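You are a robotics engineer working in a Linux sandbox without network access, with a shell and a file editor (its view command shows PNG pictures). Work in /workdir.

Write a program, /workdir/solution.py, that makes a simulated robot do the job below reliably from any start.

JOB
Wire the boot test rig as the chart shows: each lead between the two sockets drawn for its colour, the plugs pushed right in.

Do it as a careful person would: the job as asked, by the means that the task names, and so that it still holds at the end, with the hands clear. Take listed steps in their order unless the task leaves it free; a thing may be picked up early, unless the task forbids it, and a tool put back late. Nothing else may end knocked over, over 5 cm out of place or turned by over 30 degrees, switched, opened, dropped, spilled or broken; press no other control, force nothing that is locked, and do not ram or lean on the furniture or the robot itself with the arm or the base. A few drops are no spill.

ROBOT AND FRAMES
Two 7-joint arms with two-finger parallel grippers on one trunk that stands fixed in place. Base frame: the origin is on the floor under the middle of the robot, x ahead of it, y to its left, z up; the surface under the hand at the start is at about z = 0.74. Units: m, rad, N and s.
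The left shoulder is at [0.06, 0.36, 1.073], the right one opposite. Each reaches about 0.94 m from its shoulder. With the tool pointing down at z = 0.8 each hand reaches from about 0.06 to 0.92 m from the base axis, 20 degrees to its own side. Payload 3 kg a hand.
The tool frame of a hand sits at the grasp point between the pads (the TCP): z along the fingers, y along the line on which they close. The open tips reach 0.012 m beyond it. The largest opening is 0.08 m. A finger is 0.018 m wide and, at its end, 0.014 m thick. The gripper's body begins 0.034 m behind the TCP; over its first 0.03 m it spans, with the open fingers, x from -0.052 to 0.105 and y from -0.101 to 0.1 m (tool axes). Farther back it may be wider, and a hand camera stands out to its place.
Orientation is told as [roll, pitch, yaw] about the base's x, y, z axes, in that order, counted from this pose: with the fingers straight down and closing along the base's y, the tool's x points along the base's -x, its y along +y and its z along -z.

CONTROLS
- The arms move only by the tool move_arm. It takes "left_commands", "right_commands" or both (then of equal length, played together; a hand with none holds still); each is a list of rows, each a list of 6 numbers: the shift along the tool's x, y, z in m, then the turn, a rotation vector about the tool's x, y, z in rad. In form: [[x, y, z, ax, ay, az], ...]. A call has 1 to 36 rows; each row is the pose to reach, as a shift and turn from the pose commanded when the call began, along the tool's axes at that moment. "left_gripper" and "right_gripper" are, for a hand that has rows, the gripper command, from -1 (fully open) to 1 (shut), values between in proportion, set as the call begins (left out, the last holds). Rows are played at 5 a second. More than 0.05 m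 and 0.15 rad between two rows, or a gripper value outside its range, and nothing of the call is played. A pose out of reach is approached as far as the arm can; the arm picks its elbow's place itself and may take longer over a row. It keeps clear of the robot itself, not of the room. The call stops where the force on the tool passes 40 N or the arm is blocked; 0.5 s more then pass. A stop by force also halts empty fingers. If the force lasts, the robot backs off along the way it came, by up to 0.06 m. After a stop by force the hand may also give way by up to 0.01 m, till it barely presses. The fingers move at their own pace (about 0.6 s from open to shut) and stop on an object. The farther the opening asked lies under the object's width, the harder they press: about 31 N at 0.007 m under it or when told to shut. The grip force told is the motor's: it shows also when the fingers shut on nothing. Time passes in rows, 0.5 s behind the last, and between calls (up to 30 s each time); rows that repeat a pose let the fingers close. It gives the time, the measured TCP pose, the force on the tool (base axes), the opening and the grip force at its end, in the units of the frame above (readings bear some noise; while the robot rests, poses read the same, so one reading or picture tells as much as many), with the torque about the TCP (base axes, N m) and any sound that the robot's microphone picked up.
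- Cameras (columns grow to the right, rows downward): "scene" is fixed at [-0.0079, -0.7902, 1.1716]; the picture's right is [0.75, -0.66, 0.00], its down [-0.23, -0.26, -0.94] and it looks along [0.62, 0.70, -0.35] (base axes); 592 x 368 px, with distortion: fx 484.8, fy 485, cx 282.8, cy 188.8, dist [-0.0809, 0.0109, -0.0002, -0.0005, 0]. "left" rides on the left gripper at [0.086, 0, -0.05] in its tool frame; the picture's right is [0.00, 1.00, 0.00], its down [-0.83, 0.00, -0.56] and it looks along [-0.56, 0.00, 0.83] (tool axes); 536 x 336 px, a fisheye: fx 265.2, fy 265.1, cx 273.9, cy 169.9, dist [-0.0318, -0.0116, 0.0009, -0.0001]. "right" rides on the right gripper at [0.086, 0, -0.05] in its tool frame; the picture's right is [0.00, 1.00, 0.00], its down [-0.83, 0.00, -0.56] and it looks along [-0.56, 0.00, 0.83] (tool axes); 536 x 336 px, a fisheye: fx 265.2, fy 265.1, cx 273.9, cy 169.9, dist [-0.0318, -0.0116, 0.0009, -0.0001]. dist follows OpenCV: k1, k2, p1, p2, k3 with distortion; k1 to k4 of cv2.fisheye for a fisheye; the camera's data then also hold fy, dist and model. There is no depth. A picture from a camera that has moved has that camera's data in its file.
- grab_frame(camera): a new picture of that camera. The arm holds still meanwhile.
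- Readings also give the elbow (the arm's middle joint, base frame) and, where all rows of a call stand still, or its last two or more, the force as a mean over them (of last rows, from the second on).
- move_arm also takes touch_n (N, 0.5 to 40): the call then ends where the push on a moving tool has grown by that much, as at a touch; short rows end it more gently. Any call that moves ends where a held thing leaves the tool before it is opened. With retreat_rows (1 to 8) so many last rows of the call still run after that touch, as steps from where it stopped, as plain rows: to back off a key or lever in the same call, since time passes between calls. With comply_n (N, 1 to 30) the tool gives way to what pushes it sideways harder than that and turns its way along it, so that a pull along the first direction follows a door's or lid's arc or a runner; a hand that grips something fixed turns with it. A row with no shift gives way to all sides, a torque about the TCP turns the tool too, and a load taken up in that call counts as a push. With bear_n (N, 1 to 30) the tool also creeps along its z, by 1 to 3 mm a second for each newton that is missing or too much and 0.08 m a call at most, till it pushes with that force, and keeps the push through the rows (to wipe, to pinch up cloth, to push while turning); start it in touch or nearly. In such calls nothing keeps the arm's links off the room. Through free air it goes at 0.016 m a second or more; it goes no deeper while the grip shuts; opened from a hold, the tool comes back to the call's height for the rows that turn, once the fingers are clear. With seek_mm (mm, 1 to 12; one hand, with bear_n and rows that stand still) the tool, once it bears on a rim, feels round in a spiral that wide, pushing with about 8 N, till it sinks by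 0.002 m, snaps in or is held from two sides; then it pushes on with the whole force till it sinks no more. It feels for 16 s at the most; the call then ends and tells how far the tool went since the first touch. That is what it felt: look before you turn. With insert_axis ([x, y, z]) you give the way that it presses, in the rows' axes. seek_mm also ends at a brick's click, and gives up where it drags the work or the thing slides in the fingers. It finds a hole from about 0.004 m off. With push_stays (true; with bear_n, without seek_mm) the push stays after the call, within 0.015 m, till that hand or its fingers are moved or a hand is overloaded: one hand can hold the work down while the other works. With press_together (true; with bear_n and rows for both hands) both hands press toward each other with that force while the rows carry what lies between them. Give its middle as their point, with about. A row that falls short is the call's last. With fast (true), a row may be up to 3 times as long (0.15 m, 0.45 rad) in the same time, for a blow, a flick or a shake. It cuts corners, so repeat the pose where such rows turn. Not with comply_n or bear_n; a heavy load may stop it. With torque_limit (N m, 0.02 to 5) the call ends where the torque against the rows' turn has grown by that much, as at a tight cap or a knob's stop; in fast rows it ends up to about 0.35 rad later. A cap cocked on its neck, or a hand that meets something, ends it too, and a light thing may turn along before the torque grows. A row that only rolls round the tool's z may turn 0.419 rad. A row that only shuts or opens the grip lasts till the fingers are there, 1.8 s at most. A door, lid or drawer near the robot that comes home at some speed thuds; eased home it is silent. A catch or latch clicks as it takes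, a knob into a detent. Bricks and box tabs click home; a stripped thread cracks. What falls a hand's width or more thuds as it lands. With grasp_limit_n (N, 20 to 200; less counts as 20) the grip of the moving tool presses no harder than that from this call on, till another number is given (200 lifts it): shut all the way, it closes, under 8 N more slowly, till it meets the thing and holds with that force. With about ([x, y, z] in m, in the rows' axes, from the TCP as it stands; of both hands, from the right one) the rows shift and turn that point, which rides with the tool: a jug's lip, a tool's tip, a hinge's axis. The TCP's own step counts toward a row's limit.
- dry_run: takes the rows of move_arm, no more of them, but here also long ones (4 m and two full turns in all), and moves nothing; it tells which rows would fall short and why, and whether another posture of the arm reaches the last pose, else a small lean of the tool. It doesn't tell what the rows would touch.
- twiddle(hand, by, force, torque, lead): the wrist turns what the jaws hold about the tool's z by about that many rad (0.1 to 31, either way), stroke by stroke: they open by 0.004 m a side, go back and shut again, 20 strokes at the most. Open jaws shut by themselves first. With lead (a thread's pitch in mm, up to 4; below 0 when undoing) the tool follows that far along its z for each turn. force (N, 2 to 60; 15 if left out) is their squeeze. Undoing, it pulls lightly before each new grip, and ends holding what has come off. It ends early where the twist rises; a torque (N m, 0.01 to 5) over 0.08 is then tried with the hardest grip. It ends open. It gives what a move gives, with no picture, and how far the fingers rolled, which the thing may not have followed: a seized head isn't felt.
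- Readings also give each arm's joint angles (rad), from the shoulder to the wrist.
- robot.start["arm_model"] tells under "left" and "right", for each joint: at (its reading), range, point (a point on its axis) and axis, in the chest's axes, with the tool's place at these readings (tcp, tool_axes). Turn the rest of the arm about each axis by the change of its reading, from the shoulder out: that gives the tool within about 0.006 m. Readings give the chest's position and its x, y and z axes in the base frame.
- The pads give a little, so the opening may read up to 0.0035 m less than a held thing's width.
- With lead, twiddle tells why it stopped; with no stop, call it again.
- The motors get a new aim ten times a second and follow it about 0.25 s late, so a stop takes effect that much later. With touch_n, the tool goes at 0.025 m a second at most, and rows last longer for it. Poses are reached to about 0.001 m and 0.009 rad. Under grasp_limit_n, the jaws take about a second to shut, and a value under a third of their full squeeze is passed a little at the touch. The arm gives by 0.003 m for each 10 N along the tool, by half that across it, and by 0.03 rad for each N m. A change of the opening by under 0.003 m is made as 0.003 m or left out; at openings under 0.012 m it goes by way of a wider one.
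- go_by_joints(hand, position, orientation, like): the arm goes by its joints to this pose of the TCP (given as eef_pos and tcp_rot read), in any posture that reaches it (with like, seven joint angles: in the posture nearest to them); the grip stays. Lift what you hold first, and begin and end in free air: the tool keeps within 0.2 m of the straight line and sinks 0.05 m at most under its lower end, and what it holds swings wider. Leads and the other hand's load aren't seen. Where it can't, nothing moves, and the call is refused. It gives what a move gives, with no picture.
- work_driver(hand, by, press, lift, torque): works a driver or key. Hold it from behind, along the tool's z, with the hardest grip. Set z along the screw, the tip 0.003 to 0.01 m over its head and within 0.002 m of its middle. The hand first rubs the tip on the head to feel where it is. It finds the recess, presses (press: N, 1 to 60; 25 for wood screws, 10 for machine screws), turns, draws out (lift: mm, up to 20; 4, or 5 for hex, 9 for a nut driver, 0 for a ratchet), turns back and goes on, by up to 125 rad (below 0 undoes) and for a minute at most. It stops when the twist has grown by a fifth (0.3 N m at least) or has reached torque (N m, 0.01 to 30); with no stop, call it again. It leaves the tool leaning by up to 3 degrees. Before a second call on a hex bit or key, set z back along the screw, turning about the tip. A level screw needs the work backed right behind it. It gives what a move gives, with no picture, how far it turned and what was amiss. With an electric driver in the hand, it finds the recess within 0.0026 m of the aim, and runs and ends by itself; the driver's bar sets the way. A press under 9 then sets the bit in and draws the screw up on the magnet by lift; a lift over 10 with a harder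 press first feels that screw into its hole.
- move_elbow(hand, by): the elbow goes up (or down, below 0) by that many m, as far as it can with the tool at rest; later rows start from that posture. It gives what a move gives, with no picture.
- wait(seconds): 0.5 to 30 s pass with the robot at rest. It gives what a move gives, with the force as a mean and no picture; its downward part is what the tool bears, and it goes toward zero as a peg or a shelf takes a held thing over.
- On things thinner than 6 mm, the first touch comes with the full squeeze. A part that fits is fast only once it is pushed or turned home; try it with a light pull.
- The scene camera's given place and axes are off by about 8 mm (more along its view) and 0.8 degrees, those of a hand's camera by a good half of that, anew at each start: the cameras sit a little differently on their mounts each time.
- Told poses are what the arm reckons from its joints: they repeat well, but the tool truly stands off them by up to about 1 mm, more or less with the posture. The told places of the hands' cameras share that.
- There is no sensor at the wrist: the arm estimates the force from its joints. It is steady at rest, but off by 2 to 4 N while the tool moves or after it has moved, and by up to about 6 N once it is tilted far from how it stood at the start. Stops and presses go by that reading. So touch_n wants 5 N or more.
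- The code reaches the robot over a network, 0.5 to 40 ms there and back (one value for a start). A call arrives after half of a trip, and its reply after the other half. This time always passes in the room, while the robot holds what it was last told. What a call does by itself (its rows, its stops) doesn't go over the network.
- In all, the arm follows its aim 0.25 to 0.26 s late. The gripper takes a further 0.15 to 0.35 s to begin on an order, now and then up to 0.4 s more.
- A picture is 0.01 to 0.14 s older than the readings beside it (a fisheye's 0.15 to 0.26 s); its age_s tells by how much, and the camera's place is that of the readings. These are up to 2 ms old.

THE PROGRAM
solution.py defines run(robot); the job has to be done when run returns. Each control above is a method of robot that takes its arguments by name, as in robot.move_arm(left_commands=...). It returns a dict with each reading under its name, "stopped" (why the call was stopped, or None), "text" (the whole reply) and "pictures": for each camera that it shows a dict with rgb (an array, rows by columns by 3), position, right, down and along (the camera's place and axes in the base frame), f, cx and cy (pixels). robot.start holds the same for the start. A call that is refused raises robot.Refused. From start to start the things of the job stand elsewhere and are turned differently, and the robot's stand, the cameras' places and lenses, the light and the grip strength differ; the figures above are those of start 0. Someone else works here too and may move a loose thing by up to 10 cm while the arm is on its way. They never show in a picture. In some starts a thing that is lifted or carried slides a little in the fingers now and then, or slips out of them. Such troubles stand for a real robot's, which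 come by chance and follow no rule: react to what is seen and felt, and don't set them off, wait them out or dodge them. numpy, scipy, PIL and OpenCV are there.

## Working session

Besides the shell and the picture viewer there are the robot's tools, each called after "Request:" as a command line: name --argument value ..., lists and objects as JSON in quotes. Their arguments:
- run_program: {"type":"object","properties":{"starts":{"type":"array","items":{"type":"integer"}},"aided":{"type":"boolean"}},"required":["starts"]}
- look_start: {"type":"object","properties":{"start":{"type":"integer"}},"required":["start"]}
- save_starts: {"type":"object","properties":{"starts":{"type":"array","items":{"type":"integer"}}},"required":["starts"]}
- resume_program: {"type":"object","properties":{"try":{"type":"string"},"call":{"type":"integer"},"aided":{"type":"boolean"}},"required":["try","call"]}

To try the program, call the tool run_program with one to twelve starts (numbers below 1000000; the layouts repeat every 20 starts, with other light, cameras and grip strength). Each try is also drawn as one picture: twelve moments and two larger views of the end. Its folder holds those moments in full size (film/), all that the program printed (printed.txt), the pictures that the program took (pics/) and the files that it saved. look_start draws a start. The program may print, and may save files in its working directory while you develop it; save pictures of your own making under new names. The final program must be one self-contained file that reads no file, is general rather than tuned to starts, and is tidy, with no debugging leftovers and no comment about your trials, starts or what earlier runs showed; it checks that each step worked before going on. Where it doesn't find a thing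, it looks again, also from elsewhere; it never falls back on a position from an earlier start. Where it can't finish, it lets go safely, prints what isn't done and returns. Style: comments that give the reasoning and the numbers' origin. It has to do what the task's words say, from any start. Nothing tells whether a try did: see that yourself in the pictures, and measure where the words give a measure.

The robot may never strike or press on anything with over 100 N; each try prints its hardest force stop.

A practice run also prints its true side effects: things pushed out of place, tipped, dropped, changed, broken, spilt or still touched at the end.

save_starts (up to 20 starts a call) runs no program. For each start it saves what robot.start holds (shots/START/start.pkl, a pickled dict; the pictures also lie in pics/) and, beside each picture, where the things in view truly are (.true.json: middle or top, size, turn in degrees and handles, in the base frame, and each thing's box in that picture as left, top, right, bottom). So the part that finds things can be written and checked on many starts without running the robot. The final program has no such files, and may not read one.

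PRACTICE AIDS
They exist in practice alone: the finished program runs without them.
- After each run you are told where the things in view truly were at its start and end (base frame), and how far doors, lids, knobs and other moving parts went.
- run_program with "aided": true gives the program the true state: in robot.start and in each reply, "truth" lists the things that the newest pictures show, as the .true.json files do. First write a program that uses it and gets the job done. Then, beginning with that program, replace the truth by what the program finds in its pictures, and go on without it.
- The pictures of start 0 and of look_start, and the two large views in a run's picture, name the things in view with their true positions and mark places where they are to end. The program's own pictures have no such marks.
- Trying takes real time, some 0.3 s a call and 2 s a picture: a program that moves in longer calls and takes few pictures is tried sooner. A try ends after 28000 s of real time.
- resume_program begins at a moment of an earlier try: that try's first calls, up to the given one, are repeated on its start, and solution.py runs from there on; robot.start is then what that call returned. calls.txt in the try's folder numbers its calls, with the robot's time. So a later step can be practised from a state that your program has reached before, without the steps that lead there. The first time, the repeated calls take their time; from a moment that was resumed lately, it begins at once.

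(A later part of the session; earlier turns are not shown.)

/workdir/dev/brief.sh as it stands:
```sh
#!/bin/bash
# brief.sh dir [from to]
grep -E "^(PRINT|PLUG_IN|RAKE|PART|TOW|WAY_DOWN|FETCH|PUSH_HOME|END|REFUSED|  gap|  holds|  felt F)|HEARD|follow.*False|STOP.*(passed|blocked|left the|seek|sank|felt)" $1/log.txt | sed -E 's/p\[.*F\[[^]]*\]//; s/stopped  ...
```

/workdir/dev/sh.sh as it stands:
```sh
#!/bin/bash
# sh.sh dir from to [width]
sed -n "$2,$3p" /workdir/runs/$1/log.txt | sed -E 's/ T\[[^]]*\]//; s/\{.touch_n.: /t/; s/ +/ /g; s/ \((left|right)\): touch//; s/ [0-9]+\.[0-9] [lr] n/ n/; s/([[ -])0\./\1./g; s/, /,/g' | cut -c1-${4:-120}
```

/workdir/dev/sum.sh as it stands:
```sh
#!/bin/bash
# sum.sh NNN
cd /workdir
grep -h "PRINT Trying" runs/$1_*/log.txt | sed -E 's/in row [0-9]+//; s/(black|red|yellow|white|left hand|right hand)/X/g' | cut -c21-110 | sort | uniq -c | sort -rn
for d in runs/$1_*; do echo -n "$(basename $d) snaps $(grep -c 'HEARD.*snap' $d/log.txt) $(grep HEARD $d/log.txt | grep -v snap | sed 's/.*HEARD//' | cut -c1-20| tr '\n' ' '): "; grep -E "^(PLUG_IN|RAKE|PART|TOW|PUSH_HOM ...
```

Request:
run_program --starts '[8003,8004,8005,8006,8007,8008,8009,8010,8012,8013,8015,8017]'

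```text
start 8003: the program ran to its end; ended at 822 s after 368 calls; force stops 0; side effects: none; picture: runs/046_start8003/film.png
truly, at the start (base frame, m): black lead middle [0.561, 0.219, 0.745]; black test plug middle [0.615, 0.059, 0.746], turned 27.0 degrees; black test plug middle [0.658, 0.081, 0.746], turned 27.0 degrees; red lead middle [0.572, -0.193, 0.743]; red test plug middle [0.579, -0.064, 0.746], turned -14.0 degrees; red test plug middle [0.625, -0.075, 0.746], turned -14.0 degrees; yellow lead middle [0.573, 0.269, 0.743]; yellow test plug middle [0.524, 0.149, 0.746], turned -11.0 degrees; yellow test plug middle [0.571, 0.139, 0.746], turned -11.0 degrees; white lead middle [0.457, -0.206, 0.74]; white data plug middle [0.479, -0.04, 0.744], turned -16.0 degrees; white data plug middle [0.525, -0.053, 0.744], turned -16.0 degrees; boot dock middle [0.803, -0.182, 0.774], turned -95.0 degrees; bench supply middle [0.808, 0.157, 0.787], turned -88.0 degrees
truly, at the end (base frame, m): black lead middle [0.611, -0.007, 0.756]; black test plug middle [0.715, 0.172, 0.774], turned 92.0 degrees; black test plug middle [0.736, -0.177, 0.774], turned 90.0 degrees; red lead middle [0.596, 0.059, 0.754]; red test plug middle [0.719, 0.097, 0.774], turned -88.0 degrees; red test plug middle [0.722, 0.022, 0.774], turned -87.0 degrees; yellow lead middle [0.608, -0.069, 0.761]; yellow test plug middle [0.734, -0.135, 0.774], turned 90.0 degrees; yellow test plug middle [0.724, -0.02, 0.774], turned 92.0 degrees; white lead middle [0.628, -0.01, 0.763]; white data plug middle [0.732, -0.221, 0.774], turned -91.0 degrees; white data plug middle [0.711, 0.21, 0.774], turned -86.0 degrees
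All eight plugs are home.

start 8004: the program ran to its end; ended at 755 s after 330 calls; force stops 2, the hardest at 42 N; side effects: rig supply is still touched; picture: runs/046_start8004/film.png
truly, at the start (base frame, m): black lead middle [0.52, 0.312, 0.743]; black test plug middle [0.461, 0.151, 0.746], turned -12.0 degrees; black test plug middle [0.507, 0.141, 0.746], turned -12.0 degrees; red lead middle [0.527, -0.15, 0.743]; red test plug middle [0.481, -0.044, 0.746], turned 33.0 degrees; red test plug middle [0.521, -0.017, 0.746], turned 33.0 degrees; yellow lead middle [0.407, 0.164, 0.743]; yellow test plug middle [0.39, 0.035, 0.746], turned 3.0 degrees; yellow test plug middle [0.438, 0.038, 0.746], turned 3.0 degrees; white lead middle [0.428, -0.232, 0.742]; white data plug middle [0.358, -0.079, 0.744], turned 16.0 degrees; white data plug middle [0.404, -0.066, 0.744], turned 16.0 degrees; bench supply middle [0.666, 0.14, 0.787], turned -88.0 degrees; boot dock middle [0.632, -0.225, 0.774], turned -108.0 degrees; ammeter middle [0.65, -0.046, 0.782], turned -96.0 degrees; wiring chart middle [0.888, -0.08, 0.917], turned -102.0 degrees
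truly, at the end (base frame, m): black lead middle [0.43, -0.014, 0.756]; black test plug middle [0.57, -0.207, 0.774], turned 73.0 degrees; black test plug middle [0.576, 0.155, 0.774], turned 93.0 degrees; red lead middle [0.464, 0.07, 0.771]; red test plug middle [0.579, 0.079, 0.774], turned -87.0 degrees; red test plug middle [0.585, 0.006, 0.774], turned -99.0 degrees; yellow lead middle [0.409, 0.163, 0.743]; yellow test plug middle [0.39, 0.035, 0.746], turned 2.0 degrees; yellow test plug middle [0.438, 0.037, 0.746], turned 2.0 degrees; white lead middle [0.427, -0.233, 0.742]; white data plug middle [0.358, -0.079, 0.744], turned 16.0 degrees; white data plug middle [0.404, -0.066, 0.744], turned 16.0 degrees; ammeter middle [0.67, -0.049, 0.782], turned -99.0 degrees; bench supply middle [0.667, 0.141, 0.787], turned -87.0 degrees; boot dock middle [0.658, -0.236, 0.774], turned -107.0 degrees; wiring chart middle [0.888, -0.08, 0.917], turned -102.0 degrees
Stopping with the jaws open: a lead hangs on the right hand
Not done: red into ammeter A, yellow into ammeter COM, yellow into dock +, white into supply USB, white into dock USB

start 8005: the program ran to its end; ended at 1487 s after 682 calls; force stops 0; side effects: none; picture: runs/046_start8005/film.png
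truly, at the start (base frame, m): black lead middle [0.566, 0.24, 0.743]; black test plug middle [0.567, 0.068, 0.746], turned 8.0 degrees; black test plug middle [0.614, 0.075, 0.746], turned 8.0 degrees; red lead middle [0.611, -0.236, 0.743]; red test plug middle [0.588, -0.108, 0.746], turned -1.0 degrees; red test plug middle [0.636, -0.108, 0.746], turned -1.0 degrees; yellow lead middle [0.501, 0.225, 0.743]; yellow test plug middle [0.474, 0.098, 0.746], turned -1.0 degrees; yellow test plug middle [0.522, 0.097, 0.746], turned -1.0 degrees; white lead middle [0.553, -0.31, 0.742]; white data plug middle [0.49, -0.155, 0.744], turned 14.0 degrees; white data plug middle [0.537, -0.143, 0.744], turned 14.0 degrees; bench supply middle [0.74, 0.183, 0.787], turned -79.0 degrees; ammeter middle [0.771, 0.004, 0.782], turned -86.0 degrees; boot dock middle [0.79, -0.152, 0.774], turned -84.0 degrees
truly, at the end (base frame, m): black lead middle [0.534, -0.006, 0.752]; black test plug middle [0.701, -0.16, 0.774], turned 96.0 degrees; black test plug middle [0.649, 0.187, 0.774], turned 100.0 degrees; red lead middle [0.568, 0.034, 0.758]; red test plug middle [0.678, 0.041, 0.774], turned -88.0 degrees; red test plug middle [0.661, 0.112, 0.774], turned -80.0 degrees; yellow lead middle [0.565, -0.072, 0.759]; yellow test plug middle [0.696, -0.118, 0.774], turned 96.0 degrees; yellow test plug middle [0.68, -0.001, 0.774], turned 93.0 degrees; white lead middle [0.566, -0.014, 0.758]; white data plug middle [0.639, 0.223, 0.774], turned -76.0 degrees; white data plug middle [0.701, -0.204, 0.774], turned -86.0 degrees
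All eight plugs are home.

start 8006: the program ran to its end; ended at 914 s after 420 calls; force stops 1, the hardest at 40 N; side effects: none; picture: runs/046_start8006/film.png
truly, at the start (base frame, m): black lead middle [0.441, 0.231, 0.743]; black test plug middle [0.508, 0.083, 0.746], turned 28.0 degrees; black test plug middle [0.556, 0.091, 0.746], turned 33.0 degrees; red lead middle [0.5, -0.217, 0.743]; red test plug middle [0.489, -0.087, 0.746], turned -6.0 degrees; red test plug middle [0.537, -0.092, 0.746], turned -6.0 degrees; yellow lead middle [0.394, 0.208, 0.744]; yellow test plug middle [0.361, 0.085, 0.746], turned 0.0 degrees; yellow test plug middle [0.408, 0.076, 0.746], turned -1.0 degrees; white lead middle [0.405, -0.36, 0.742]; white data plug middle [0.372, -0.195, 0.744], turned 3.0 degrees; white data plug middle [0.42, -0.193, 0.744], turned 3.0 degrees; bench supply middle [0.694, 0.103, 0.787], turned -87.0 degrees; boot dock middle [0.661, -0.237, 0.774], turned -98.0 degrees; ammeter middle [0.704, -0.067, 0.782], turned -87.0 degrees; wiring chart middle [0.918, -0.006, 0.917], turned -87.0 degrees
truly, at the end (base frame, m): black lead middle [0.473, -0.05, 0.763]; black test plug middle [0.61, -0.226, 0.774], turned -104.0 degrees; black test plug middle [0.603, 0.117, 0.774], turned 92.0 degrees; red lead middle [0.485, -0.007, 0.754]; red test plug middle [0.606, 0.041, 0.774], turned -87.0 degrees; red test plug middle [0.612, -0.03, 0.774], turned -87.0 degrees; yellow lead middle [0.495, -0.129, 0.757]; yellow test plug middle [0.62, -0.185, 0.774], turned 76.0 degrees; yellow test plug middle [0.614, -0.072, 0.774], turned 93.0 degrees; white lead middle [0.47, -0.045, 0.755]; white data plug middle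 [0.596, 0.154, 0.774], turned -84.0 degrees; white data plug middle [0.596, -0.268, 0.774], turned -105.0 degrees; scrap tray middle [0.602, 0.864, 0.752], turned -87.0 degrees
All eight plugs are home.

start 8007: the program ran to its end; ended at 1061 s after 493 calls; force stops 1, the hardest at 40 N; side effects: none; picture: runs/046_start8007/film.png
truly, at the start (base frame, m): black lead middle [0.594, 0.153, 0.743]; black test plug middle [0.586, -0.019, 0.746], turned 7.0 degrees; black test plug middle [0.635, -0.014, 0.746], turned 6.0 degrees; red lead middle [0.616, -0.259, 0.743]; red test plug middle [0.592, -0.135, 0.746], turned 7.0 degrees; red test plug middle [0.64, -0.129, 0.746], turned 7.0 degrees; yellow lead middle [0.559, 0.147, 0.745]; yellow test plug middle [0.474, 0.047, 0.746], turned -30.0 degrees; yellow test plug middle [0.514, 0.027, 0.746], turned -30.0 degrees; white lead middle [0.49, -0.316, 0.742]; white data plug middle [0.475, -0.149, 0.744], turned -3.0 degrees; white data plug middle [0.523, -0.151, 0.744], turned -3.0 degrees; bench supply middle [0.783, 0.043, 0.787], turned -94.0 degrees; boot dock middle [0.741, -0.288, 0.774], turned -99.0 degrees; ammeter middle [0.796, -0.123, 0.782], turned -93.0 degrees
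truly, at the end (base frame, m): black lead middle [0.586, -0.112, 0.764]; black test plug middle [0.696, 0.066, 0.774], turned 87.0 degrees; black test plug middle [0.669, -0.272, 0.774], turned -107.0 degrees; red lead middle [0.575, -0.028, 0.755]; red test plug middle [0.691, -0.01, 0.774], turned -93.0 degrees; red test plug middle [0.707, -0.076, 0.774], turned -93.0 degrees; yellow lead middle [0.613, -0.211, 0.758]; yellow test plug middle [0.706, -0.118, 0.774], turned 87.0 degrees; yellow test plug middle [0.681, -0.232, 0.774], turned 73.0 degrees; white lead middle [0.553, -0.093, 0.755]; white data plug middle [0.694, 0.104, 0.774], turned -92.0 degrees; white data plug middle [0.65, -0.315, 0.775], turned -102.0 degrees
All eight plugs are home.

start 8008: the program ran to its end; ended at 910 s after 393 calls; force stops 0; side effects: none; picture: runs/046_start8008/film.png
truly, at the start (base frame, m): black lead middle [0.476, 0.366, 0.743]; black test plug middle [0.51, 0.198, 0.746], turned 19.0 degrees; black test plug middle [0.555, 0.213, 0.746], turned 19.0 degrees; red lead middle [0.508, -0.053, 0.743]; red test plug middle [0.496, 0.077, 0.746], turned -6.0 degrees; red test plug middle [0.544, 0.072, 0.746], turned -6.0 degrees; yellow lead middle [0.384, 0.26, 0.743]; yellow test plug middle [0.365, 0.132, 0.746], turned 2.0 degrees; yellow test plug middle [0.413, 0.134, 0.746], turned 2.0 degrees; white lead middle [0.381, -0.236, 0.742]; white data plug middle [0.394, -0.068, 0.744], turned -13.0 degrees; white data plug middle [0.441, -0.079, 0.744], turned -13.0 degrees; boot dock middle [0.708, -0.099, 0.774], turned -87.0 degrees; bench supply middle [0.704, 0.233, 0.787], turned -88.0 degrees; ammeter middle [0.695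, 0.061, 0.782], turned -86.0 degrees; wiring chart middle [0.925, 0.079, 0.917], turned -87.0 degrees
truly, at the end (base frame, m): black lead middle [0.474, 0.069, 0.75]; black test plug middle [0.619, -0.102, 0.774], turned 93.0 degrees; black test plug middle [0.611, 0.249, 0.774], turned 92.0 degrees; red lead middle [0.49, 0.107, 0.757]; red test plug middle [0.614, 0.173, 0.774], turned -88.0 degrees; red test plug middle [0.603, 0.097, 0.774], turned -86.0 degrees; yellow lead middle [0.495, -0.029, 0.758]; yellow test plug middle [0.617, -0.06, 0.774], turned 93.0 degrees; yellow test plug middle [0.607, 0.055, 0.774], turned 94.0 degrees; white lead middle [0.53, 0.087, 0.761]; white data plug middle [0.617, -0.146, 0.774], turned -91.0 degrees; white data plug middle [0.607, 0.286, 0.774], turned -87.0 degrees
All eight plugs are home.

start 8009: the program ran to its end; ended at 1153 s after 473 calls; force stops 0; side effects: none; picture: runs/046_start8009/film.png
truly, at the start (base frame, m): black lead middle [0.571, 0.272, 0.743]; black test plug middle [0.545, 0.102, 0.746], turned -1.0 degrees; black test plug middle [0.593, 0.102, 0.746], turned 0.0 degrees; red lead middle [0.503, -0.144, 0.747]; red test plug middle [0.538, -0.028, 0.747], turned -31.0 degrees; red test plug middle [0.584, -0.034, 0.746], turned -30.0 degrees; yellow lead middle [0.498, 0.098, 0.743]; yellow test plug middle [0.438, -0.017, 0.746], turned -17.0 degrees; yellow test plug middle [0.484, -0.031, 0.746], turned -17.0 degrees; white lead middle [0.536, -0.271, 0.742]; white data plug middle [0.448, -0.123, 0.744], turned 26.0 degrees; white data plug middle [0.485, -0.117, 0.744], turned 19.0 degrees; boot dock middle [0.771, -0.203, 0.774], turned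 -90.0 degrees; ammeter middle [0.762, -0.04, 0.782], turned -91.0 degrees; bench supply middle [0.75, 0.139, 0.787], turned -84.0 degrees; wiring chart middle [0.977, -0.074, 0.917], turned -86.0 degrees
truly, at the end (base frame, m): black lead middle [0.587, -0.103, 0.758]; black test plug middle [0.658, 0.147, 0.774], turned 96.0 degrees; black test plug middle [0.672, -0.231, 0.774], turned 100.0 degrees; red lead middle [0.566, -0.018, 0.764]; red test plug middle [0.667, 0.072, 0.774], turned -84.0 degrees; red test plug middle [0.674, 0.004, 0.774], turned -91.0 degrees; yellow lead middle [0.55, -0.129, 0.756]; yellow test plug middle [0.664, -0.19, 0.774], turned 100.0 degrees; yellow test plug middle [0.673, -0.038, 0.774], turned 89.0 degrees; white lead middle [0.56, -0.054, 0.755]; white data plug middle [0.65, 0.184, 0.774], turned -82.0 degrees; white data plug middle [0.675, -0.276, 0.774], turned -82.0 degrees
All eight plugs are home.

start 8010: the program ran to its end; ended at 1199 s after 518 calls; force stops 0; side effects: none; picture: runs/046_start8010/film.png
truly, at the start (base frame, m): black lead middle [0.486, 0.202, 0.744]; black test plug middle [0.441, 0.037, 0.746], turned -1.0 degrees; black test plug middle [0.489, 0.031, 0.746], turned -5.0 degrees; red lead middle [0.548, -0.302, 0.743]; red test plug middle [0.506, -0.193, 0.746], turned 30.0 degrees; red test plug middle [0.547, -0.169, 0.746], turned 30.0 degrees; yellow lead middle [0.446, 0.061, 0.744]; yellow test plug middle [0.371, -0.045, 0.746], turned -21.0 degrees; yellow test plug middle [0.414, -0.065, 0.746], turned -23.0 degrees; white lead middle [0.322, -0.305, 0.742]; white data plug middle [0.328, -0.137, 0.744], turned -10.0 degrees; white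 data plug middle [0.375, -0.146, 0.744], turned -10.0 degrees; bench supply middle [0.648, 0.051, 0.787], turned -81.0 degrees; boot dock middle [0.661, -0.299, 0.774], turned -99.0 degrees; ammeter middle [0.679, -0.131, 0.782], turned -94.0 degrees
truly, at the end (base frame, m): black lead middle [0.442, -0.104, 0.754]; black test plug middle [0.577, -0.29, 0.774], turned 86.0 degrees; black test plug middle [0.575, 0.06, 0.774], turned 98.0 degrees; red lead middle [0.473, -0.019, 0.757]; red test plug middle [0.587, -0.015, 0.774], turned -82.0 degrees; red test plug middle [0.591, -0.085, 0.774], turned -93.0 degrees; yellow lead middle [0.462, -0.175, 0.761]; yellow test plug middle [0.581, -0.248, 0.774], turned 86.0 degrees; yellow test plug middle [0.588, -0.127, 0.774], turned 87.0 degrees; white lead middle [0.446, -0.12, 0.757]; white data plug middle [0.567, 0.097, 0.774], turned -80.0 degrees; white data plug middle [0.571, -0.334, 0.775], turned -94.0 degrees
All eight plugs are home.

start 8012: the program ran to its end; ended at 984 s after 441 calls; force stops 1, the hardest at 40 N; side effects: none; picture: runs/046_start8012/film.png
truly, at the start (base frame, m): black lead middle [0.528, 0.283, 0.743]; black test plug middle [0.582, 0.119, 0.746], turned 26.0 degrees; black test plug middle [0.625, 0.141, 0.746], turned 26.0 degrees; red lead middle [0.62, -0.175, 0.743]; red test plug middle [0.54, -0.073, 0.746], turned 27.0 degrees; red test plug middle [0.582, -0.051, 0.746], turned 27.0 degrees; yellow lead middle [0.485, 0.121, 0.743]; yellow test plug middle [0.475, -0.008, 0.746], turned 7.0 degrees; yellow test plug middle [0.523, -0.003, 0.746], turned 7.0 degrees; white lead middle [0.4, -0.289, 0.722]; white data plug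 middle [0.449, -0.133, 0.744], turned -26.0 degrees; white data plug middle [0.491, -0.155, 0.744], turned -28.0 degrees; bench supply middle [0.781, 0.149, 0.787], turned -86.0 degrees; boot dock middle [0.79, -0.191, 0.774], turned -90.0 degrees; ammeter middle [0.764, -0.034, 0.782], turned -92.0 degrees
truly, at the end (base frame, m): black lead middle [0.592, 0.004, 0.753]; black test plug middle [0.689, 0.161, 0.774], turned 95.0 degrees; black test plug middle [0.698, -0.186, 0.774], turned 90.0 degrees; red lead middle [0.575, 0.035, 0.753]; red test plug middle [0.695, 0.086, 0.774], turned -86.0 degrees; red test plug middle [0.698, 0.013, 0.774], turned -96.0 degrees; yellow lead middle [0.573, -0.09, 0.761]; yellow test plug middle [0.693, -0.029, 0.774], turned -97.0 degrees; yellow test plug middle [0.7, -0.145, 0.774], turned -90.0 degrees; white lead middle [0.609, -0.02, 0.756]; white data plug middle [0.695, -0.23, 0.773], turned -94.0 degrees; white data plug middle [0.683, 0.199, 0.774], turned -85.0 degrees
All eight plugs are home.

start 8013: the program ran to its end; ended at 1828 s after 849 calls; force stops 0; side effects: none; picture: runs/046_start8013/film.png
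truly, at the start (base frame, m): black lead middle [0.658, 0.106, 0.743]; black test plug middle [0.543, -0.022, 0.746], turned -34.0 degrees; black test plug middle [0.583, -0.049, 0.746], turned -34.0 degrees; red lead middle [0.545, -0.293, 0.743]; red test plug middle [0.516, -0.166, 0.746], turned 2.0 degrees; red test plug middle [0.564, -0.164, 0.746], turned 2.0 degrees; yellow lead middle [0.526, 0.038, 0.743]; yellow test plug middle [0.449, -0.067, 0.746], turned -26.0 degrees; yellow test plug middle [0.492, -0.087, 0.746], turned -26.0 degrees; white lead middle [0.435, -0.431, 0.742]; white data plug middle [0.44, -0.263, 0.744], turned -10.0 degrees; white data plug middle [0.487, -0.271, 0.744], turned -10.0 degrees; bench supply middle [0.778, 0.005, 0.787], turned -95.0 degrees; boot dock middle [0.679, -0.321, 0.774], turned -100.0 degrees; ammeter middle [0.74, -0.166, 0.782], turned -96.0 degrees; wiring chart middle [0.962, -0.147, 0.917], turned -94.0 degrees
truly, at the end (base frame, m): black lead middle [0.537, -0.122, 0.752]; black test plug middle [0.69, 0.033, 0.774], turned 85.0 degrees; black test plug middle [0.608, -0.315, 0.774], turned 85.0 degrees; red lead middle [0.55, -0.059, 0.757]; red test plug middle [0.683, -0.043, 0.774], turned -96.0 degrees; red test plug middle [0.662, -0.122, 0.774], turned -95.0 degrees; yellow lead middle [0.457, -0.183, 0.731]; yellow test plug middle [0.66, -0.164, 0.774], turned 85.0 degrees; yellow test plug middle [0.361, -0.179, 0.594], turned -96.0 degrees; white lead middle [0.53, -0.127, 0.752]; white data plug middle [0.69, 0.07, 0.774], turned -94.0 degrees; white data plug middle [0.598, -0.359, 0.773], turned -97.0 degrees
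Not done: yellow into dock +

start 8015: the program ran to its end; ended at 801 s after 349 calls; force stops 1, the hardest at 40 N; side effects: none; picture: runs/046_start8015/film.png
truly, at the start (base frame, m): black lead middle [0.55, 0.281, 0.743]; black test plug middle [0.51, 0.114, 0.746], turned -5.0 degrees; black test plug middle [0.558, 0.11, 0.746], turned -5.0 degrees; red lead middle [0.582, -0.143, 0.743]; red test plug middle [0.551, -0.017, 0.746], turned 3.0 degrees; red test plug middle [0.599, -0.015, 0.746], turned 3.0 degrees; yellow lead middle [0.378, 0.155, 0.738]; yellow test plug middle [0.427, 0.035, 0.746], turned 34.0 degrees; yellow test plug middle [0.466, 0.062, 0.746], turned 34.0 degrees; white lead middle [0.445, -0.225, 0.742]; white data plug middle [0.448, -0.057, 0.744], turned -9.0 degrees; white data plug middle [0.495, -0.065, 0.744], turned -9.0 degrees; bench supply middle [0.74, 0.186, 0.787], turned -76.0 degrees; boot dock middle [0.759, -0.167, 0.774], turned -89.0 degrees; ammeter middle [0.759, -0.003, 0.782], turned -86.0 degrees
truly, at the end (base frame, m): black lead middle [0.52, -0.028, 0.751]; black test plug middle [0.668, -0.167, 0.774], turned 91.0 degrees; black test plug middle [0.648, 0.18, 0.774], turned 105.0 degrees; red lead middle [0.548, 0.051, 0.758]; red test plug middle [0.668, 0.107, 0.774], turned -75.0 degrees; red test plug middle [0.676, 0.032, 0.774], turned -85.0 degrees; yellow lead middle [0.55, -0.078, 0.76]; yellow test plug middle [0.667, -0.125, 0.774], turned 91.0 degrees; yellow test plug middle [0.678, -0.01, 0.774], turned 94.0 degrees; white lead middle [0.528, -0.01, 0.755]; white data plug middle [0.635, 0.215, 0.774], turned -73.0 degrees; white data plug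 middle [0.664, -0.211, 0.774], turned -93.0 degrees
All eight plugs are home.

start 8017: the program ran to its end; ended at 1024 s after 462 calls; force stops 0; side effects: none; picture: runs/046_start8017/film.png
truly, at the start (base frame, m): black lead middle [0.424, 0.101, 0.745]; black test plug middle [0.458, -0.065, 0.746], turned 20.0 degrees; black test plug middle [0.503, -0.048, 0.746], turned 20.0 degrees; red lead middle [0.517, -0.258, 0.743]; red test plug middle [0.509, -0.132, 0.746], turned 0.0 degrees; red test plug middle [0.556, -0.132, 0.746], turned 0.0 degrees; yellow lead middle [0.433, 0.156, 0.743]; yellow test plug middle [0.382, 0.037, 0.746], turned -12.0 degrees; yellow test plug middle [0.429, 0.026, 0.746], turned -12.0 degrees; white lead middle [0.316, -0.306, 0.739]; white data plug middle [0.342, -0.14, 0.744], turned -17.0 degrees; white data plug middle [0.387, -0.155, 0.744], turned -17.0 degrees; bench supply middle [0.655, 0.088, 0.787], turned -87.0 degrees; boot dock middle [0.642, -0.255, 0.774], turned -94.0 degrees; ammeter middle [0.676, -0.091, 0.782], turned -90.0 degrees; wiring chart middle [0.875, -0.125, 0.917], turned -88.0 degrees
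truly, at the end (base frame, m): black lead middle [0.459, -0.079, 0.76]; black test plug middle [0.578, -0.247, 0.774], turned 86.0 degrees; black test plug middle [0.571, 0.102, 0.774], turned -87.0 degrees; red lead middle [0.457, -0.012, 0.757]; red test plug middle [0.575, 0.027, 0.774], turned -87.0 degrees; red test plug middle [0.59, -0.049, 0.774], turned -90.0 degrees; yellow lead middle [0.496, -0.111, 0.766]; yellow test plug middle [0.581, -0.205, 0.774], turned 86.0 degrees; yellow test plug middle [0.59, -0.091, 0.774], turned -90.0 degrees; white lead middle [0.449, -0.075, 0.757]; white data plug middle [0.566, 0.139, 0.774], turned -85.0 degrees; white data plug middle [0.57, -0.291, 0.774], turned -96.0 degrees; scrap tray middle [0.606, 0.843, 0.752], turned -88.0 degrees
All eight plugs are home.
```

```bash
cd /workdir && dev/sum.sh 046; n=$(wc -l < runs/046_start8004/log.txt); dev/brief.sh runs/046_start8004; dev/sh.sh 046_start8004 $((n-48)) $n 150 | grep -v -E "PIC"
```

```text
      5 a finger came down on something thicker than a cable
      4 the X stopped: stopped  (X): the force on the tool changed by as much as was asked; the co
      2 the fingers missed the lead, or caught another one too
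      2 the X stopped: out of reach
046_start8003 snaps 8 : B bk B R R W W Y yb yb Y 
046_start8004 snaps 4  thud  : bk bb B P P * P * P B rk ru rp R rb R 
046_start8005 snaps 8 : bk bb B bn B rk rp rk rb * rk rp ru R rb R wn W W yn Y yc ~ ya * yu ~ Y 
046_start8006 snaps 8 : rk R R Y P yu yb Y B bn B W W 
046_start8007 snaps 8 : rk R R Y yb Y bn B bu bh * B W W * wb W 
046_start8008 snaps 8 : B bn B R rn R W W Y yh yb Y 
046_start8009 snaps 8 : bb B ba ~ bc bn bb bb B R rn R W W ~ * W yu Y Y 
046_start8010 snaps 8  thud  : rk R R yb Y ya * yu yp yn ~ yn Y B bb B wn W wb ~ wu W 
046_start8012 snaps 8 : B bn B P R ~ * ru R R W W yu Y yu Y 
046_start8013 snaps 7 : bb B B rb R R W wb wp wb W yu Y yu yn yb Y * yb Y * yb yh ~ yh ~ yh ~ yh ~ yh ~ 
046_start8015 snaps 8 : B B R rn R W wb W Y yb Y 
046_start8017 snaps 8 : B bn B rk R R W * wb W W * wb W Y yc Y 

PRINT order black red white yellow
RAKE <black [0.463, 0.156] -103 s1.20 n45>  left 
TOW <black [0.448, 0.156] -105 s1.13 n46> body left 
PLUG_IN <black [0.453, -0.088] -12 s1.08 n27>  left (dock -)
  #94 200.5 l n8   T[0.18, -0.02, -0.04] w0.011  STOP 5 (left): LIMIT 42 N 
  gap (dock -) black -> 0.0035 
PUSH_HOME (dock -) black 0.0035
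  #114 235.8 l n8   T[-0.12, 0.02, -0.01] w0.0053  STOP 5 (left): LIMIT 40 N 
  gap (dock -) black -> 0.0035 
PUSH_HOME (dock -) black 0.0035
! the left hand stopped:  20 (left hand): touch
  gap (dock -) black -> 0.0035 
PUSH_HOME (dock -) black 0.0035
! the left hand stopped:  19 (left hand): touch
  gap (dock -) black -> 0.0035 
PUSH_HOME (dock -) black 0.0035 +snap@311.0
PLUG_IN <black [0.535, 0.122] 8 s1.09 n29>  left (supply -) +snap@378.4
RAKE <red [0.484, -0.047] 123 s1.16 n49>  right 
TOW <red [0.421, -0.052] 138 s1.16 n45> underpass right 
PART <red [0.401, -0.264] 95 s1.10 n50>  right 
PLUG_IN <red [0.38, -0.266] 100 s1.16 n50>  right (supply +) +snap@604.5
TOW <red [0.423, -0.198] -51 s0.96 n47> body right 
  #282 679.0 r n5 {'right_gripper': -1.0}  T[0.17, 0.37, -0.03] w0.0799 HEARD thud 
PLUG_IN <red [0.441, -0.063] -32 s0.96 n50>  right (ammeter A) +snap@736.3
PRINT Stopping with the jaws open: a lead hangs on the right hand
PRINT Not done: red into ammeter A, yellow into ammeter COM, yellow into dock +, white into supply U
END sim 754.5 calls 330 cpu 30
 follow ammeter -> True .81 dz -.1
 #296 n7 t10.0} p[.5264,.0081,.7841] r[.0,-.44,-.09] F[-1.7,-.4,1.3] w0.0108 
FEEL_IN [.557,.005,.783,-.085,.436]
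 #297 n3 t10.0} p[.5343,.011,.7828] r[.0,-.44,-.09] F[-.9,-1.2,.5] w0.0108 
 #298 n27 t6.0} p[.5416,.012,.7831] r[.0,-.44,-.09] F[-.7,-2.2,1.3] w0.0108 STOP 12
 #299 n4 p[.538,.006,.7836] r[-.0,-.43,-.08] F[3.3,-1.0,.4] w0.0108 
 #300 n23 t6.0} p[.5449,.0063,.7832] r[-.0,-.43,-.08] F[.7,1.3,-1.6] w0.0108 STOP 9
 felt True [ 3.8 -.1 -.1]
PRESS (ammeter A) red .0210
 #301 n2 p[.5466,.0061,.7832] r[-.01,-.43,-.08] F[-3.1,.9,-.9] w0.0108 
 #302 n2 p[.5497,.0059,.7832] r[-.0,-.43,-.08] F[-4.1,2.6,-.1] w0.0108 
 #303 n2 p[.5516,.0058,.783] r[-.01,-.43,-.08] F[-6.6,2.1,-.5] w0.0108 
 #304 n2 p[.5524,.0056,.7833] r[-.01,-.43,-.08] F[-9.1,.8,.1] w0.0108 
 #305 n8 p[.555,.0067,.7833] r[-.01,-.44,-.09] F[-6.3,2.3,.8] w0.0108 
 #306 n2 p[.5575,.0071,.7835] r[-.01,-.44,-.09] F[-8.5,1.5,.9] w0.0108 
 #307 n8 p[.5618,.0066,.7834] r[-.01,-.44,-.09] F[-6.0,.9,1.4] w0.0108 
 follow ammeter -> True .74 dz .3
 #309 n2 p[.5633,.0079,.7835] r[.0,-.44,-.12] F[-8.2,1.5,2.2] w0.0108 
 #310 n8 p[.5679,.0074,.7836] r[-.0,-.44,-.12] F[-4.8,2.7,-.4] w0.0108 
 follow ammeter -> True .74 dz .5
 #312 n2 p[.5696,.0077,.7835] r[-.0,-.44,-.12] F[-8.6,3.0,2.4] w0.0108 
 #313 n8 p[.5741,.007,.7836] r[-.01,-.44,-.12] F[-5.0,1.6,-2.3] w0.0108 
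 follow ammeter -> True .75 dz .2
 #315 n2 p[.5752,.0077,.7838] r[.0,-.43,-.13] F[-7.9,-.1,-1.7] w0.0108 HEARD snap 
 #316 n2 p[.5752,.0077,.7838] r[.0,-.44,-.13] F[-4.3,.4,-2.7] w0.0108 
 press -> True 
 draw_back (ammeter A) red -> None (0.0000 .0154 .0122)
 #317 n4 {'right_gripper': .4} p[.5752,.0077,.7838] r[.0,-.44,-.13] F[1.6,-2.7,.4] w0.024 
 #318 n19 t8.0} p[.5763,.0064,.7862] r[-.01,-.44,-.13] F[-1.0,-1.9,1.0] w0.024 STOP 3
 #319 n4 {'right_gripper': .03} p[.5764,.0066,.7859] r[-.0,-.44,-.13] F[-4.6,-1.8,.0] w0.0389 
 #320 n18 t8.0} p[.5763,.0059,.7882] r[-.01,-.44,-.13] F[.7,-2.0,-1.0] w0.0389 STOP 3
WITHDRAW
 #321 n36 t8.0,'right_gripper': -1.0} p[.577,.0041,.7961] r[.0,-.45,-.14] F[-2.2,-7.4,7.3] w0.079 STOP 3
 #322 n19 t8.0} p[.577,.004,.7964] r[.0,-.44,-.14] F[-2.6,-6.1,3.1] w0.0792 STOP 2
 #323 n36 t8.0,'right_gripper': -1.0} p[.5773,.0039,.8] r[-.0,-.44,-.14] F[-4.6,-6.0,5.2] w0.0792 STOP 3
 #324 n20 t8.0} p[.5775,.0039,.7996] r[.0,-.44,-.14] F[-2.7,-4.2,5.4] w0.0792 STOP 2
 #325 n36 t8.0,'right_gripper': -1.0} p[.5773,.0039,.8039] r[-.01,-.44,-.14] F[-3.9,-5.6,3.7] w0.0792 STOP 3
 #326 n36 t8.0} p[.5774,.004,.8023] r[.01,-.44,-.15] F[-3.6,-5.5,3.1] w0.0792 STOP 3
 #327 n36 t8.0,'right_gripper': -1.0} p[.5775,.0043,.8067] r[.0,-.44,-.14] F[-.6,-2.7,2.3] w0.0792 STOP 3
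 #328 n36 t8.0} p[.5773,.004,.806] r[.0,-.44,-.14] F[1.5,-3.2,.3] w0.0794 STOP 3
 #329 n36 t8.0,'right_gripper': -1.0} p[.5773,.0046,.8216] r[.01,-.45,-.14] F[-1.1,-4.8,5.9] w0.0792 STOP 5
 #330 n7 t8.0} p[.5773,.0044,.8169] r[-.0,-.45,-.14] F[-.8,-5.1,-2.4] w0.0794 STOP 3
PRINT Stopping with the jaws open: a lead hangs on the right hand
PRINT Not done: red into ammeter A,yellow into ammeter COM,yellow into dock +,white into supply USB,white into dock USB
END sim 754.5 calls 330 cpu 30
```

View /workdir/runs/046_start8004/film.png

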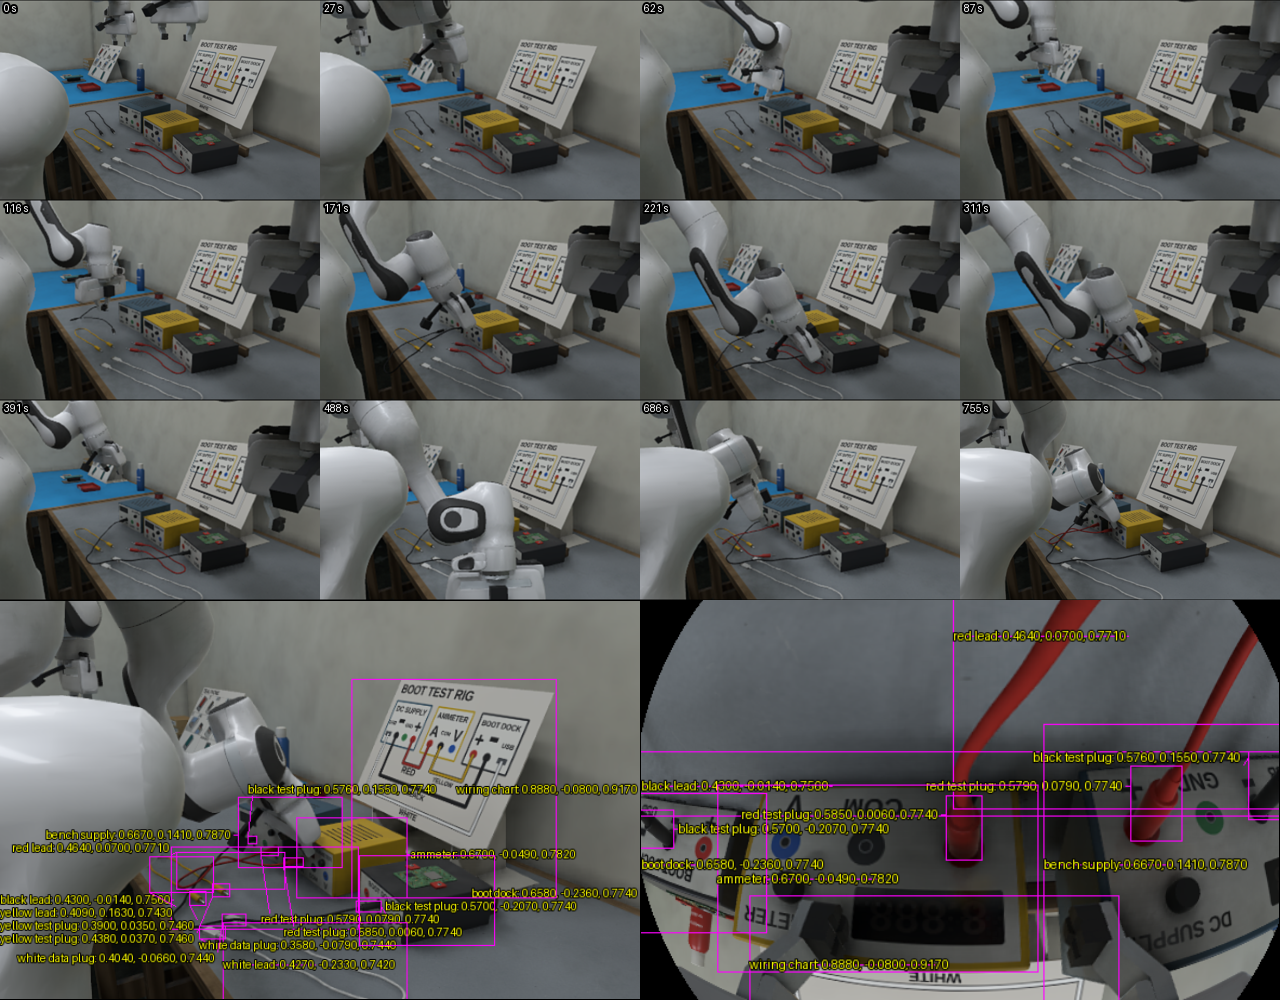

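```bash
cd /workdir && dev/brief.sh runs/046_start8013 13 40; grep -n -E "^(PLUG_IN|TOW|INSERT|LAY_DOWN|WAY_DOWN|PRINT)" runs/046_start8013/log.txt | tail -42 | head -22| cut -c1-100; grep -n -A4 "^PUSH_HOME" runs/046_start8004/log.txt | grep -E "STOP" | cut -c1-170
```

```text
PLUG_IN <white [0.432, -0.209] -44 s1.13 n49>  right (dock USB) +snap@775.8
  holds (dock USB) -> True 
TOW <yellow [0.449, -0.064] -115 s0.97 n50> underpass left 
PLUG_IN <yellow [0.465, -0.337] 1 s0.96 n36>  left (ammeter COM) +snap@936.6
TOW <yellow [0.543, -0.079] 24 s1.02 n50> underpass left 
TOW <yellow [0.452, -0.156] 88 s1.17 n47> neck} left 
TOW <yellow [0.405, -0.364] -30 s0.93 n50> body left 
PLUG_IN <yellow [0.442, -0.318] -11 s0.97 n50>  right (dock +)
! a finger came down on something thicker than a cable
TOW <yellow [0.443, -0.318] -11 s0.96 n50> body right 
PLUG_IN <yellow [0.482, -0.356] -0 s0.97 n50>  right (dock +)
! a finger came down on something thicker than a cable
TOW <yellow [0.483, -0.356] 1 s0.97 n50> body right 
TOW <yellow [0.385, -0.172] 146 s0.00 n49> blind right 
WAY_DOWN 0.7547
TOW <yellow [0.383, -0.174] 139 s0.00 n48> blind left 
WAY_DOWN 0.7547
TOW <yellow [0.383, -0.18] 141 s0.00 n48> blind left 
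WAY_DOWN 0.7547
TOW <yellow [0.383, -0.177] 137 s0.00 n48> blind left 
WAY_DOWN 0.7520
TOW <yellow [0.383, -0.185] 141 s0.00 n48> blind left 
WAY_DOWN 0.7547
PRINT Not done: yellow into dock +
END sim 1827.6 calls 849 cpu 93
333:PLUG_IN <white [0.44, -0.264] 80 s1.13 n46> ((supply USB) (dock USB))  right (supply USB)
339:INSERT (supply USB) white 0.0000
388:TOW <white [0.512, -0.273] -50 s1.13 n50> ((dock USB)) body_pinches right 
394:LAY_DOWN [0.406, -0.218, 0.752, -0.175, 0.0]
440:TOW <white [0.4, -0.232] -66 s1.13 n46> ((dock USB)) body_pinches right 
446:LAY_DOWN [0.455, -0.176, 0.752, -0.175, 0.0]
465:PLUG_IN <white [0.432, -0.209] -44 s1.13 n49> ((dock USB))  right (dock USB)
471:INSERT (dock USB) white 0.0000
608:TOW <yellow [0.449, -0.064] -115 s0.97 n50> ((dock +) (ammeter COM)) underpass_pinches left 
614:LAY_DOWN [0.396, -0.338, 0.752, -0.076, 0.0]
636:PLUG_IN <yellow [0.465, -0.337] 1 s0.96 n36> ((dock +) (ammeter COM))  left (ammeter COM)
642:INSERT (ammeter COM) yellow 0.0000
696:TOW <yellow [0.543, -0.079] 24 s1.02 n50> ((dock +)) underpass_pinches left 
702:LAY_DOWN [0.457, -0.283, 0.755, 4.795, 0.436]
724:TOW <yellow [0.452, -0.156] 88 s1.17 n47> ((dock +)) {'farthest': 0.072} left 
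731:LAY_DOWN [0.406, -0.338, 0.752, -0.077, 0.0]
756:TOW <yellow [0.405, -0.364] -30 s0.93 n50> ((dock +)) body_pinches left 
762:LAY_DOWN [0.458, -0.303, 0.755, -0.077, 0.436]
785:PLUG_IN <yellow [0.442, -0.318] -11 s0.97 n50> ((dock +))  right (dock +)
790:PRINT Trying again: a finger came down on something thicker than a cable
808:TOW <yellow [0.443, -0.318] -11 s0.96 n50> ((dock +)) body_pinches right 
814:LAY_DOWN [0.484, -0.354, 0.752, -0.078, 0.0]
190-  #122 257.0 l n20 {'touch_n': 10.0} p[0.536, -0.1881, 0.788] r[0.0, -0.44, -0.34] F[1.0, -1.5, -1.3] T[0.11, 0.06, -0.05] w0.024  STOP 20 (left): touch
204-  #130 278.8 l n19 {'touch_n': 10.0} p[0.537, -0.188, 0.7888] r[0.01, -0.43, -0.35] F[0.4, -0.7, 0.1] T[0.04, -0.06, -0.2] w0.024  STOP 19 (left): touch
```

```bash
cd /workdir && cat src/e_plan.py
```

```text
# ----------------------------------------------------------------------------
# Where the fingers can go.
# ----------------------------------------------------------------------------

HAND_GAP = 0.006  # hand to instrument: three times the error of their poses
ROOM = 0.001  # finger to another lead: one cell of the map
CORNER = 0.02  # of the fingers' ground: so little of another plug is just pushed aside
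CABLE_WIDTH = 0.004
NECK = 0.072  # so much of a pinched cable is stiff enough to carry its plug ahead of it

# way: in which the lead runs toward its pin there; behind: how far that is from the plug's middle.
Pinch = namedtuple("Pinch", "pose way width behind")


def opening_for(width):
    return width + 2 * SIDE_GAP


def on_bench(place, yaw, lean):
    """The pose with the finger tips on a place on the bench."""
    return np.r_[place + UP * tip_drop(lean), yaw, lean]


def grip_pose(plug):
    return advanced(on_bench(plug.middle, plug.yaw, LEAN), SHAPES[plug.colour].length / 2 - GRIP_BACK)


def grip_clearance(rig, plug):
    return rig.hand_clearance(grip_pose(plug), opening_for(SHAPES[plug.colour].width))


def pinch_ground(width, front=0.009):
    """Points (ahead, left) that two open fingers stand on or sweep. Their outer 2 mm just nudge a cable aside."""
    half = opening_for(width) / 2 + FINGER_THICKNESS - 0.002
    return lattice((-0.01, front), (-half, half), step=0.002)


def nose_ground(shape):
    """The same round the part of a plug that stands out before the fingers."""
    half = shape.width / 2 + 0.005
    return lattice((0.0, shape.length / 2 + shape.pin), (-half, half), step=0.002)


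def room_at(bench, plug, ground):
    """How near anything else comes to this ground round a plug."""
    return bench.read(bench.free_room(plug, 10), placed(ground, (*plug.middle[:2], plug.yaw))).min()


def lies_open(bench, plug):
    """Whether no cable lies across a plug, and the fingers keep off the other plugs, all but a corner."""
    ground = placed(pinch_ground(SHAPES[plug.colour].width), (*plug.middle[:2], plug.yaw))
    return not bench.is_crossed(plug) and bench.read(bench.other_plugs(plug), ground).mean() < CORNER


def grips(bench, plug, room):
    """(grip, pose to lift from), if the plug can be gripped. It is first drawn out from under what lies at its nose."""
    shape, grip = SHAPES[plug.colour], grip_pose(plug)
    free = grip if room_at(bench, plug, nose_ground(shape)) >= ROOM else raised(advanced(grip, -0.03), 0.003)
    # The front halves of the leaning tips are higher than a cable.
    if (room_at(bench, plug, pinch_ground(shape.width, front=0.002)) >= room and lies_open(bench, plug)
            and all(bench.rig.hand_clearance(pose, opening_for(shape.width)) > HAND_GAP for pose in (grip, free))):
        yield grip, free


def pinches_at(rig, place, way, width, behind):
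    """The pinches for which the hand has room at a place on a lead."""
    for turn, lean in ((0.0, 0.0), (np.pi, 0.0), (0.0, LEAN), (np.pi, LEAN)):
        pose = advanced(on_bench(place, way + turn, lean), -FINGER_TIP * np.sin(lean))
        if rig.hand_clearance(pose, opening_for(width)) > HAND_GAP:
            yield Pinch(pose, way, width, behind)


def body_pinches(bench, plug):
    """Pinches on a plug's body; cables beside it don't matter."""
    if lies_open(bench, plug):
        yield from pinches_at(bench.rig, plug.middle, plug.yaw, SHAPES[plug.colour].width, 0.0)


def cable_pinches(bench, plug, farthest=0.25, room=ROOM):
    """Pinches on its cable, the nearest first, from where the fingers are clear of the sleeve."""
    for k in range(7, min(len(plug.cable) - 2, 1 + int(farthest / TRACE_STEP))):
        place, way = plug.cable[k], np.arctan2(*(plug.cable[k - 2] - plug.cable[k + 2])[1::-1])
        ground = placed(pinch_ground(CABLE_WIDTH), (*place[:2], way))
        in_view = bench.read(bench.open_top, ground).mean() > 0.9
        if in_view and bench.read(bench.free_room(plug, k + 10), ground).min() >= room:
            yield from pinches_at(bench.rig, place, way, CABLE_WIDTH, k * TRACE_STEP)


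def underpass_pinches(bench, plug):
    """Pinches beyond where the cable runs under other leads. Lifted from this side, it would wind round them."""
    underpass = bench.last_underpass(plug, 0.12)
    if underpass:
        yield from (pinch for pinch in cable_pinches(bench, plug, 0.2) if pinch.behind > underpass)


def blind_pinches(bench, end):
    """Pinches near where a cable goes out of sight. Its plug, hidden or hanging, is taken to be 12 cm farther on."""
    return (pinch._replace(behind=pinch.behind + 0.12) for pinch in cable_pinches(bench, end, 0.15))


def tows(overview, plug, socket, pinches):
    """(pinch, release, width) of ways to lay a plug down before its socket, or to drag it from where it lies.

    A lifted cable straightens, so its plug comes down in line with the fingers.
    """
    for pose, way, width, behind in islice(pinches, 40):
        if behind > NECK:
            rest = trailing_place(overview, plug, pose, behind)
        else:
            rest = resting_place(overview, plug.colour, socket, behind)
        release = np.r_[rest.middle[:2] - behind * heading(rest.yaw)[:2], pose[2], pose[3] + rest.yaw - way, pose[4]]
        in_view = overview.read(overview.seen, rest.middle[None, None]).all()
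        if in_view and overview.rig.hand_clearance(release, FULL_OPENING) > HAND_GAP:
            yield pose, release, width


def trailing_place(bench, plug, pinch, behind):
    """The freest place, past a pinch that is so far behind a plug, to which the plug can trail after the fingers."""
    away = np.arctan2(*(pinch[:2] - plug.middle[:2])[::-1])
    far, turn = np.array([(far, turn) for far in np.linspace(0.0, 0.14, 8) for turn in np.linspace(-1.6, 1.6, 17)]).T
    ways = np.c_[np.cos(away + turn), np.sin(away + turn)]
    lands, releases = (pinch[:2] + ways * (far + trail)[:, None] for trail in (0.0, behind))
    ground = placed(lattice((-0.03, 0.03), (-0.02, 0.02), step=0.005), np.c_[lands, away + turn])
    room = bench.read(bench.free_room(plug, len(plug.cable)) * bench.bench, ground).min(1)
    # The hand has room from 11 cm before the panels on. The bench ends at 28 cm, and the plug may land 5 cm off.
    middle, yaw = bench.rig.front()
    outs = (middle[:2] - np.array([lands, releases])) @ heading(yaw)[:2]
    trespass = abs(outs - np.clip(outs, 0.11, [[0.22], [0.26]])).max(0)
    for socket in bench.rig.filled.intersection(CHART[plug.colour]):  # 6 cm of slack stay toward a wired end
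        span = np.linalg.norm(releases - bench.rig.mouth(socket)[0][:2], axis=1)
        trespass += np.maximum(span + behind + 0.06 - LEAD_LENGTHS[plug.colour], 0.0)
    best = (np.minimum(room, 0.02) - 0.006 * abs(turn) - 0.03 * far - trespass).argmax()
    return Plug(plug.colour, np.r_[lands[best], TABLE_Z], away + turn[best] + np.pi, 0.0, None)


def rakes(bench, plug):
    """(start, end) of strokes with shut fingers that draw a plug away from the panels."""
    rig = bench.rig
    yaw = rig.nearest_heading(plug.middle)
    room = bench.free_room(plug, 0)
    sole = lattice((-0.009, 0.009), (-FINGER_THICKNESS, FINGER_THICKNESS), step=0.002)
    body = plug.middle + lattice((-1, 1), step=0.2) * heading(plug.yaw) * SHAPES[plug.colour].length / 2
    # Behind the body's middle, the stroke also turns the pin toward the panels.
    for k in (3, 4, 5, 2, 6, 8, 10, 12, 0):
        for beyond in (0.020, 0.025, 0.030) if k < len(plug.cable) else ():
            place = plug.cable[k] + beyond * heading(yaw)
            ground = placed(sole, (*place[:2], yaw))
            to_body = np.linalg.norm(ground[0][:, None] - body[:, :2], axis=2).min() - SHAPES[plug.colour].width / 2
            if min(bench.read(room, ground).min(), to_body) < 0.003:
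                continue
            for lean in (0.0, LEAN):
                start = advanced(on_bench(place, yaw, lean), -FINGER_TIP * np.sin(lean))
                # Half the hand's width and 2 cm: from there a plug can be gripped at any heading.
                short = 0.121 - rig.clearance(plug.cable[k][None])
                end = advanced(start, -np.clip(short, 0.015, 0.07) - (beyond - 0.013))
                if all(rig.hand_clearance(pose, 0.0) > HAND_GAP for pose in np.linspace(start, end, 4)):
                    yield start, end


def partings(bench, plug):
    """(start, end) of strokes that push a plug sideways off another one, by twice a finger's thickness.

    The lowest edge of the shut, leaning fingers fits into the groove between the two plugs.
    """
    width, stroke = SHAPES[plug.colour].width, 2 * FINGER_THICKNESS
    ground = pinch_ground(width)
    crowd = bench.read(bench.other_plugs(plug), placed(ground, (*plug.middle[:2], plug.yaw)))[0]
    way = plug.yaw - np.copysign(np.pi / 2, crowd @ ground[:, 1])
    if crowd.mean() < CORNER or not bench.read(bench.bench, (plug.middle + stroke * heading(way))[None, None]).all():
        return
    edge = FINGER_WIDTH / 2 * np.cos(LEAN) - FINGER_TIP * np.sin(LEAN)  # from the TCP, toward where the hand leans
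    for yaw, lean in ((way + np.pi, LEAN), (way, -LEAN)):
        start = on_bench(plug.middle - (width / 2 + 0.0005 + edge) * heading(way), yaw, lean)
        end = start + np.r_[stroke * heading(way), 0, 0]
        if all(bench.rig.hand_clearance(pose, 0.0) > HAND_GAP for pose in (start, end)):
            yield start, end


def resting_place(bench, colour, socket, behind=0.0):
    """The freest place before a socket to lay a plug down, with so much bench behind it."""
    mouth, yaw = bench.rig.mouth(socket)
    # Not far from the lead's other socket: a stretched cable rolls the plug over or pulls it back.
    midway = bench.rig.midway(colour)
    mouth = midway + np.clip(mouth - midway, -0.06, 0.06)
    spots = np.array([(out, left, turn) for turn in np.linspace(-0.6, 0.6, 5)
                      for out, left in lattice((0.10, 0.22 - behind), (-0.15, 0.15), step=0.01)])
    poses = np.c_[placed(spots[:, :2] * [-1, 1], (*mouth[:2], yaw))[0], yaw + spots[:, 2]]
    ground = np.vstack([pinch_ground(SHAPES[colour].width), nose_ground(SHAPES[colour])])
    room = bench.read(bench.free_room() * bench.bench, placed(ground[::3], poses)).min(1)
    # Room beyond 2 cm is of no use; 10 cm of way count as much as 8 mm of it.
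    worth = np.minimum(room, 0.02) - 0.08 * np.hypot(spots[:, 0] - 0.13, spots[:, 1]) - 0.004 * abs(spots[:, 2])
    for x, y, way in poses[np.argsort(-worth)]:
        plug = Plug(colour, np.array([x, y, TABLE_Z]), way, 0.0, None)
        if grip_clearance(bench.rig, plug) > 3 * HAND_GAP:
            return plug
    raise Setback("there is no place to lay the plug down")
```

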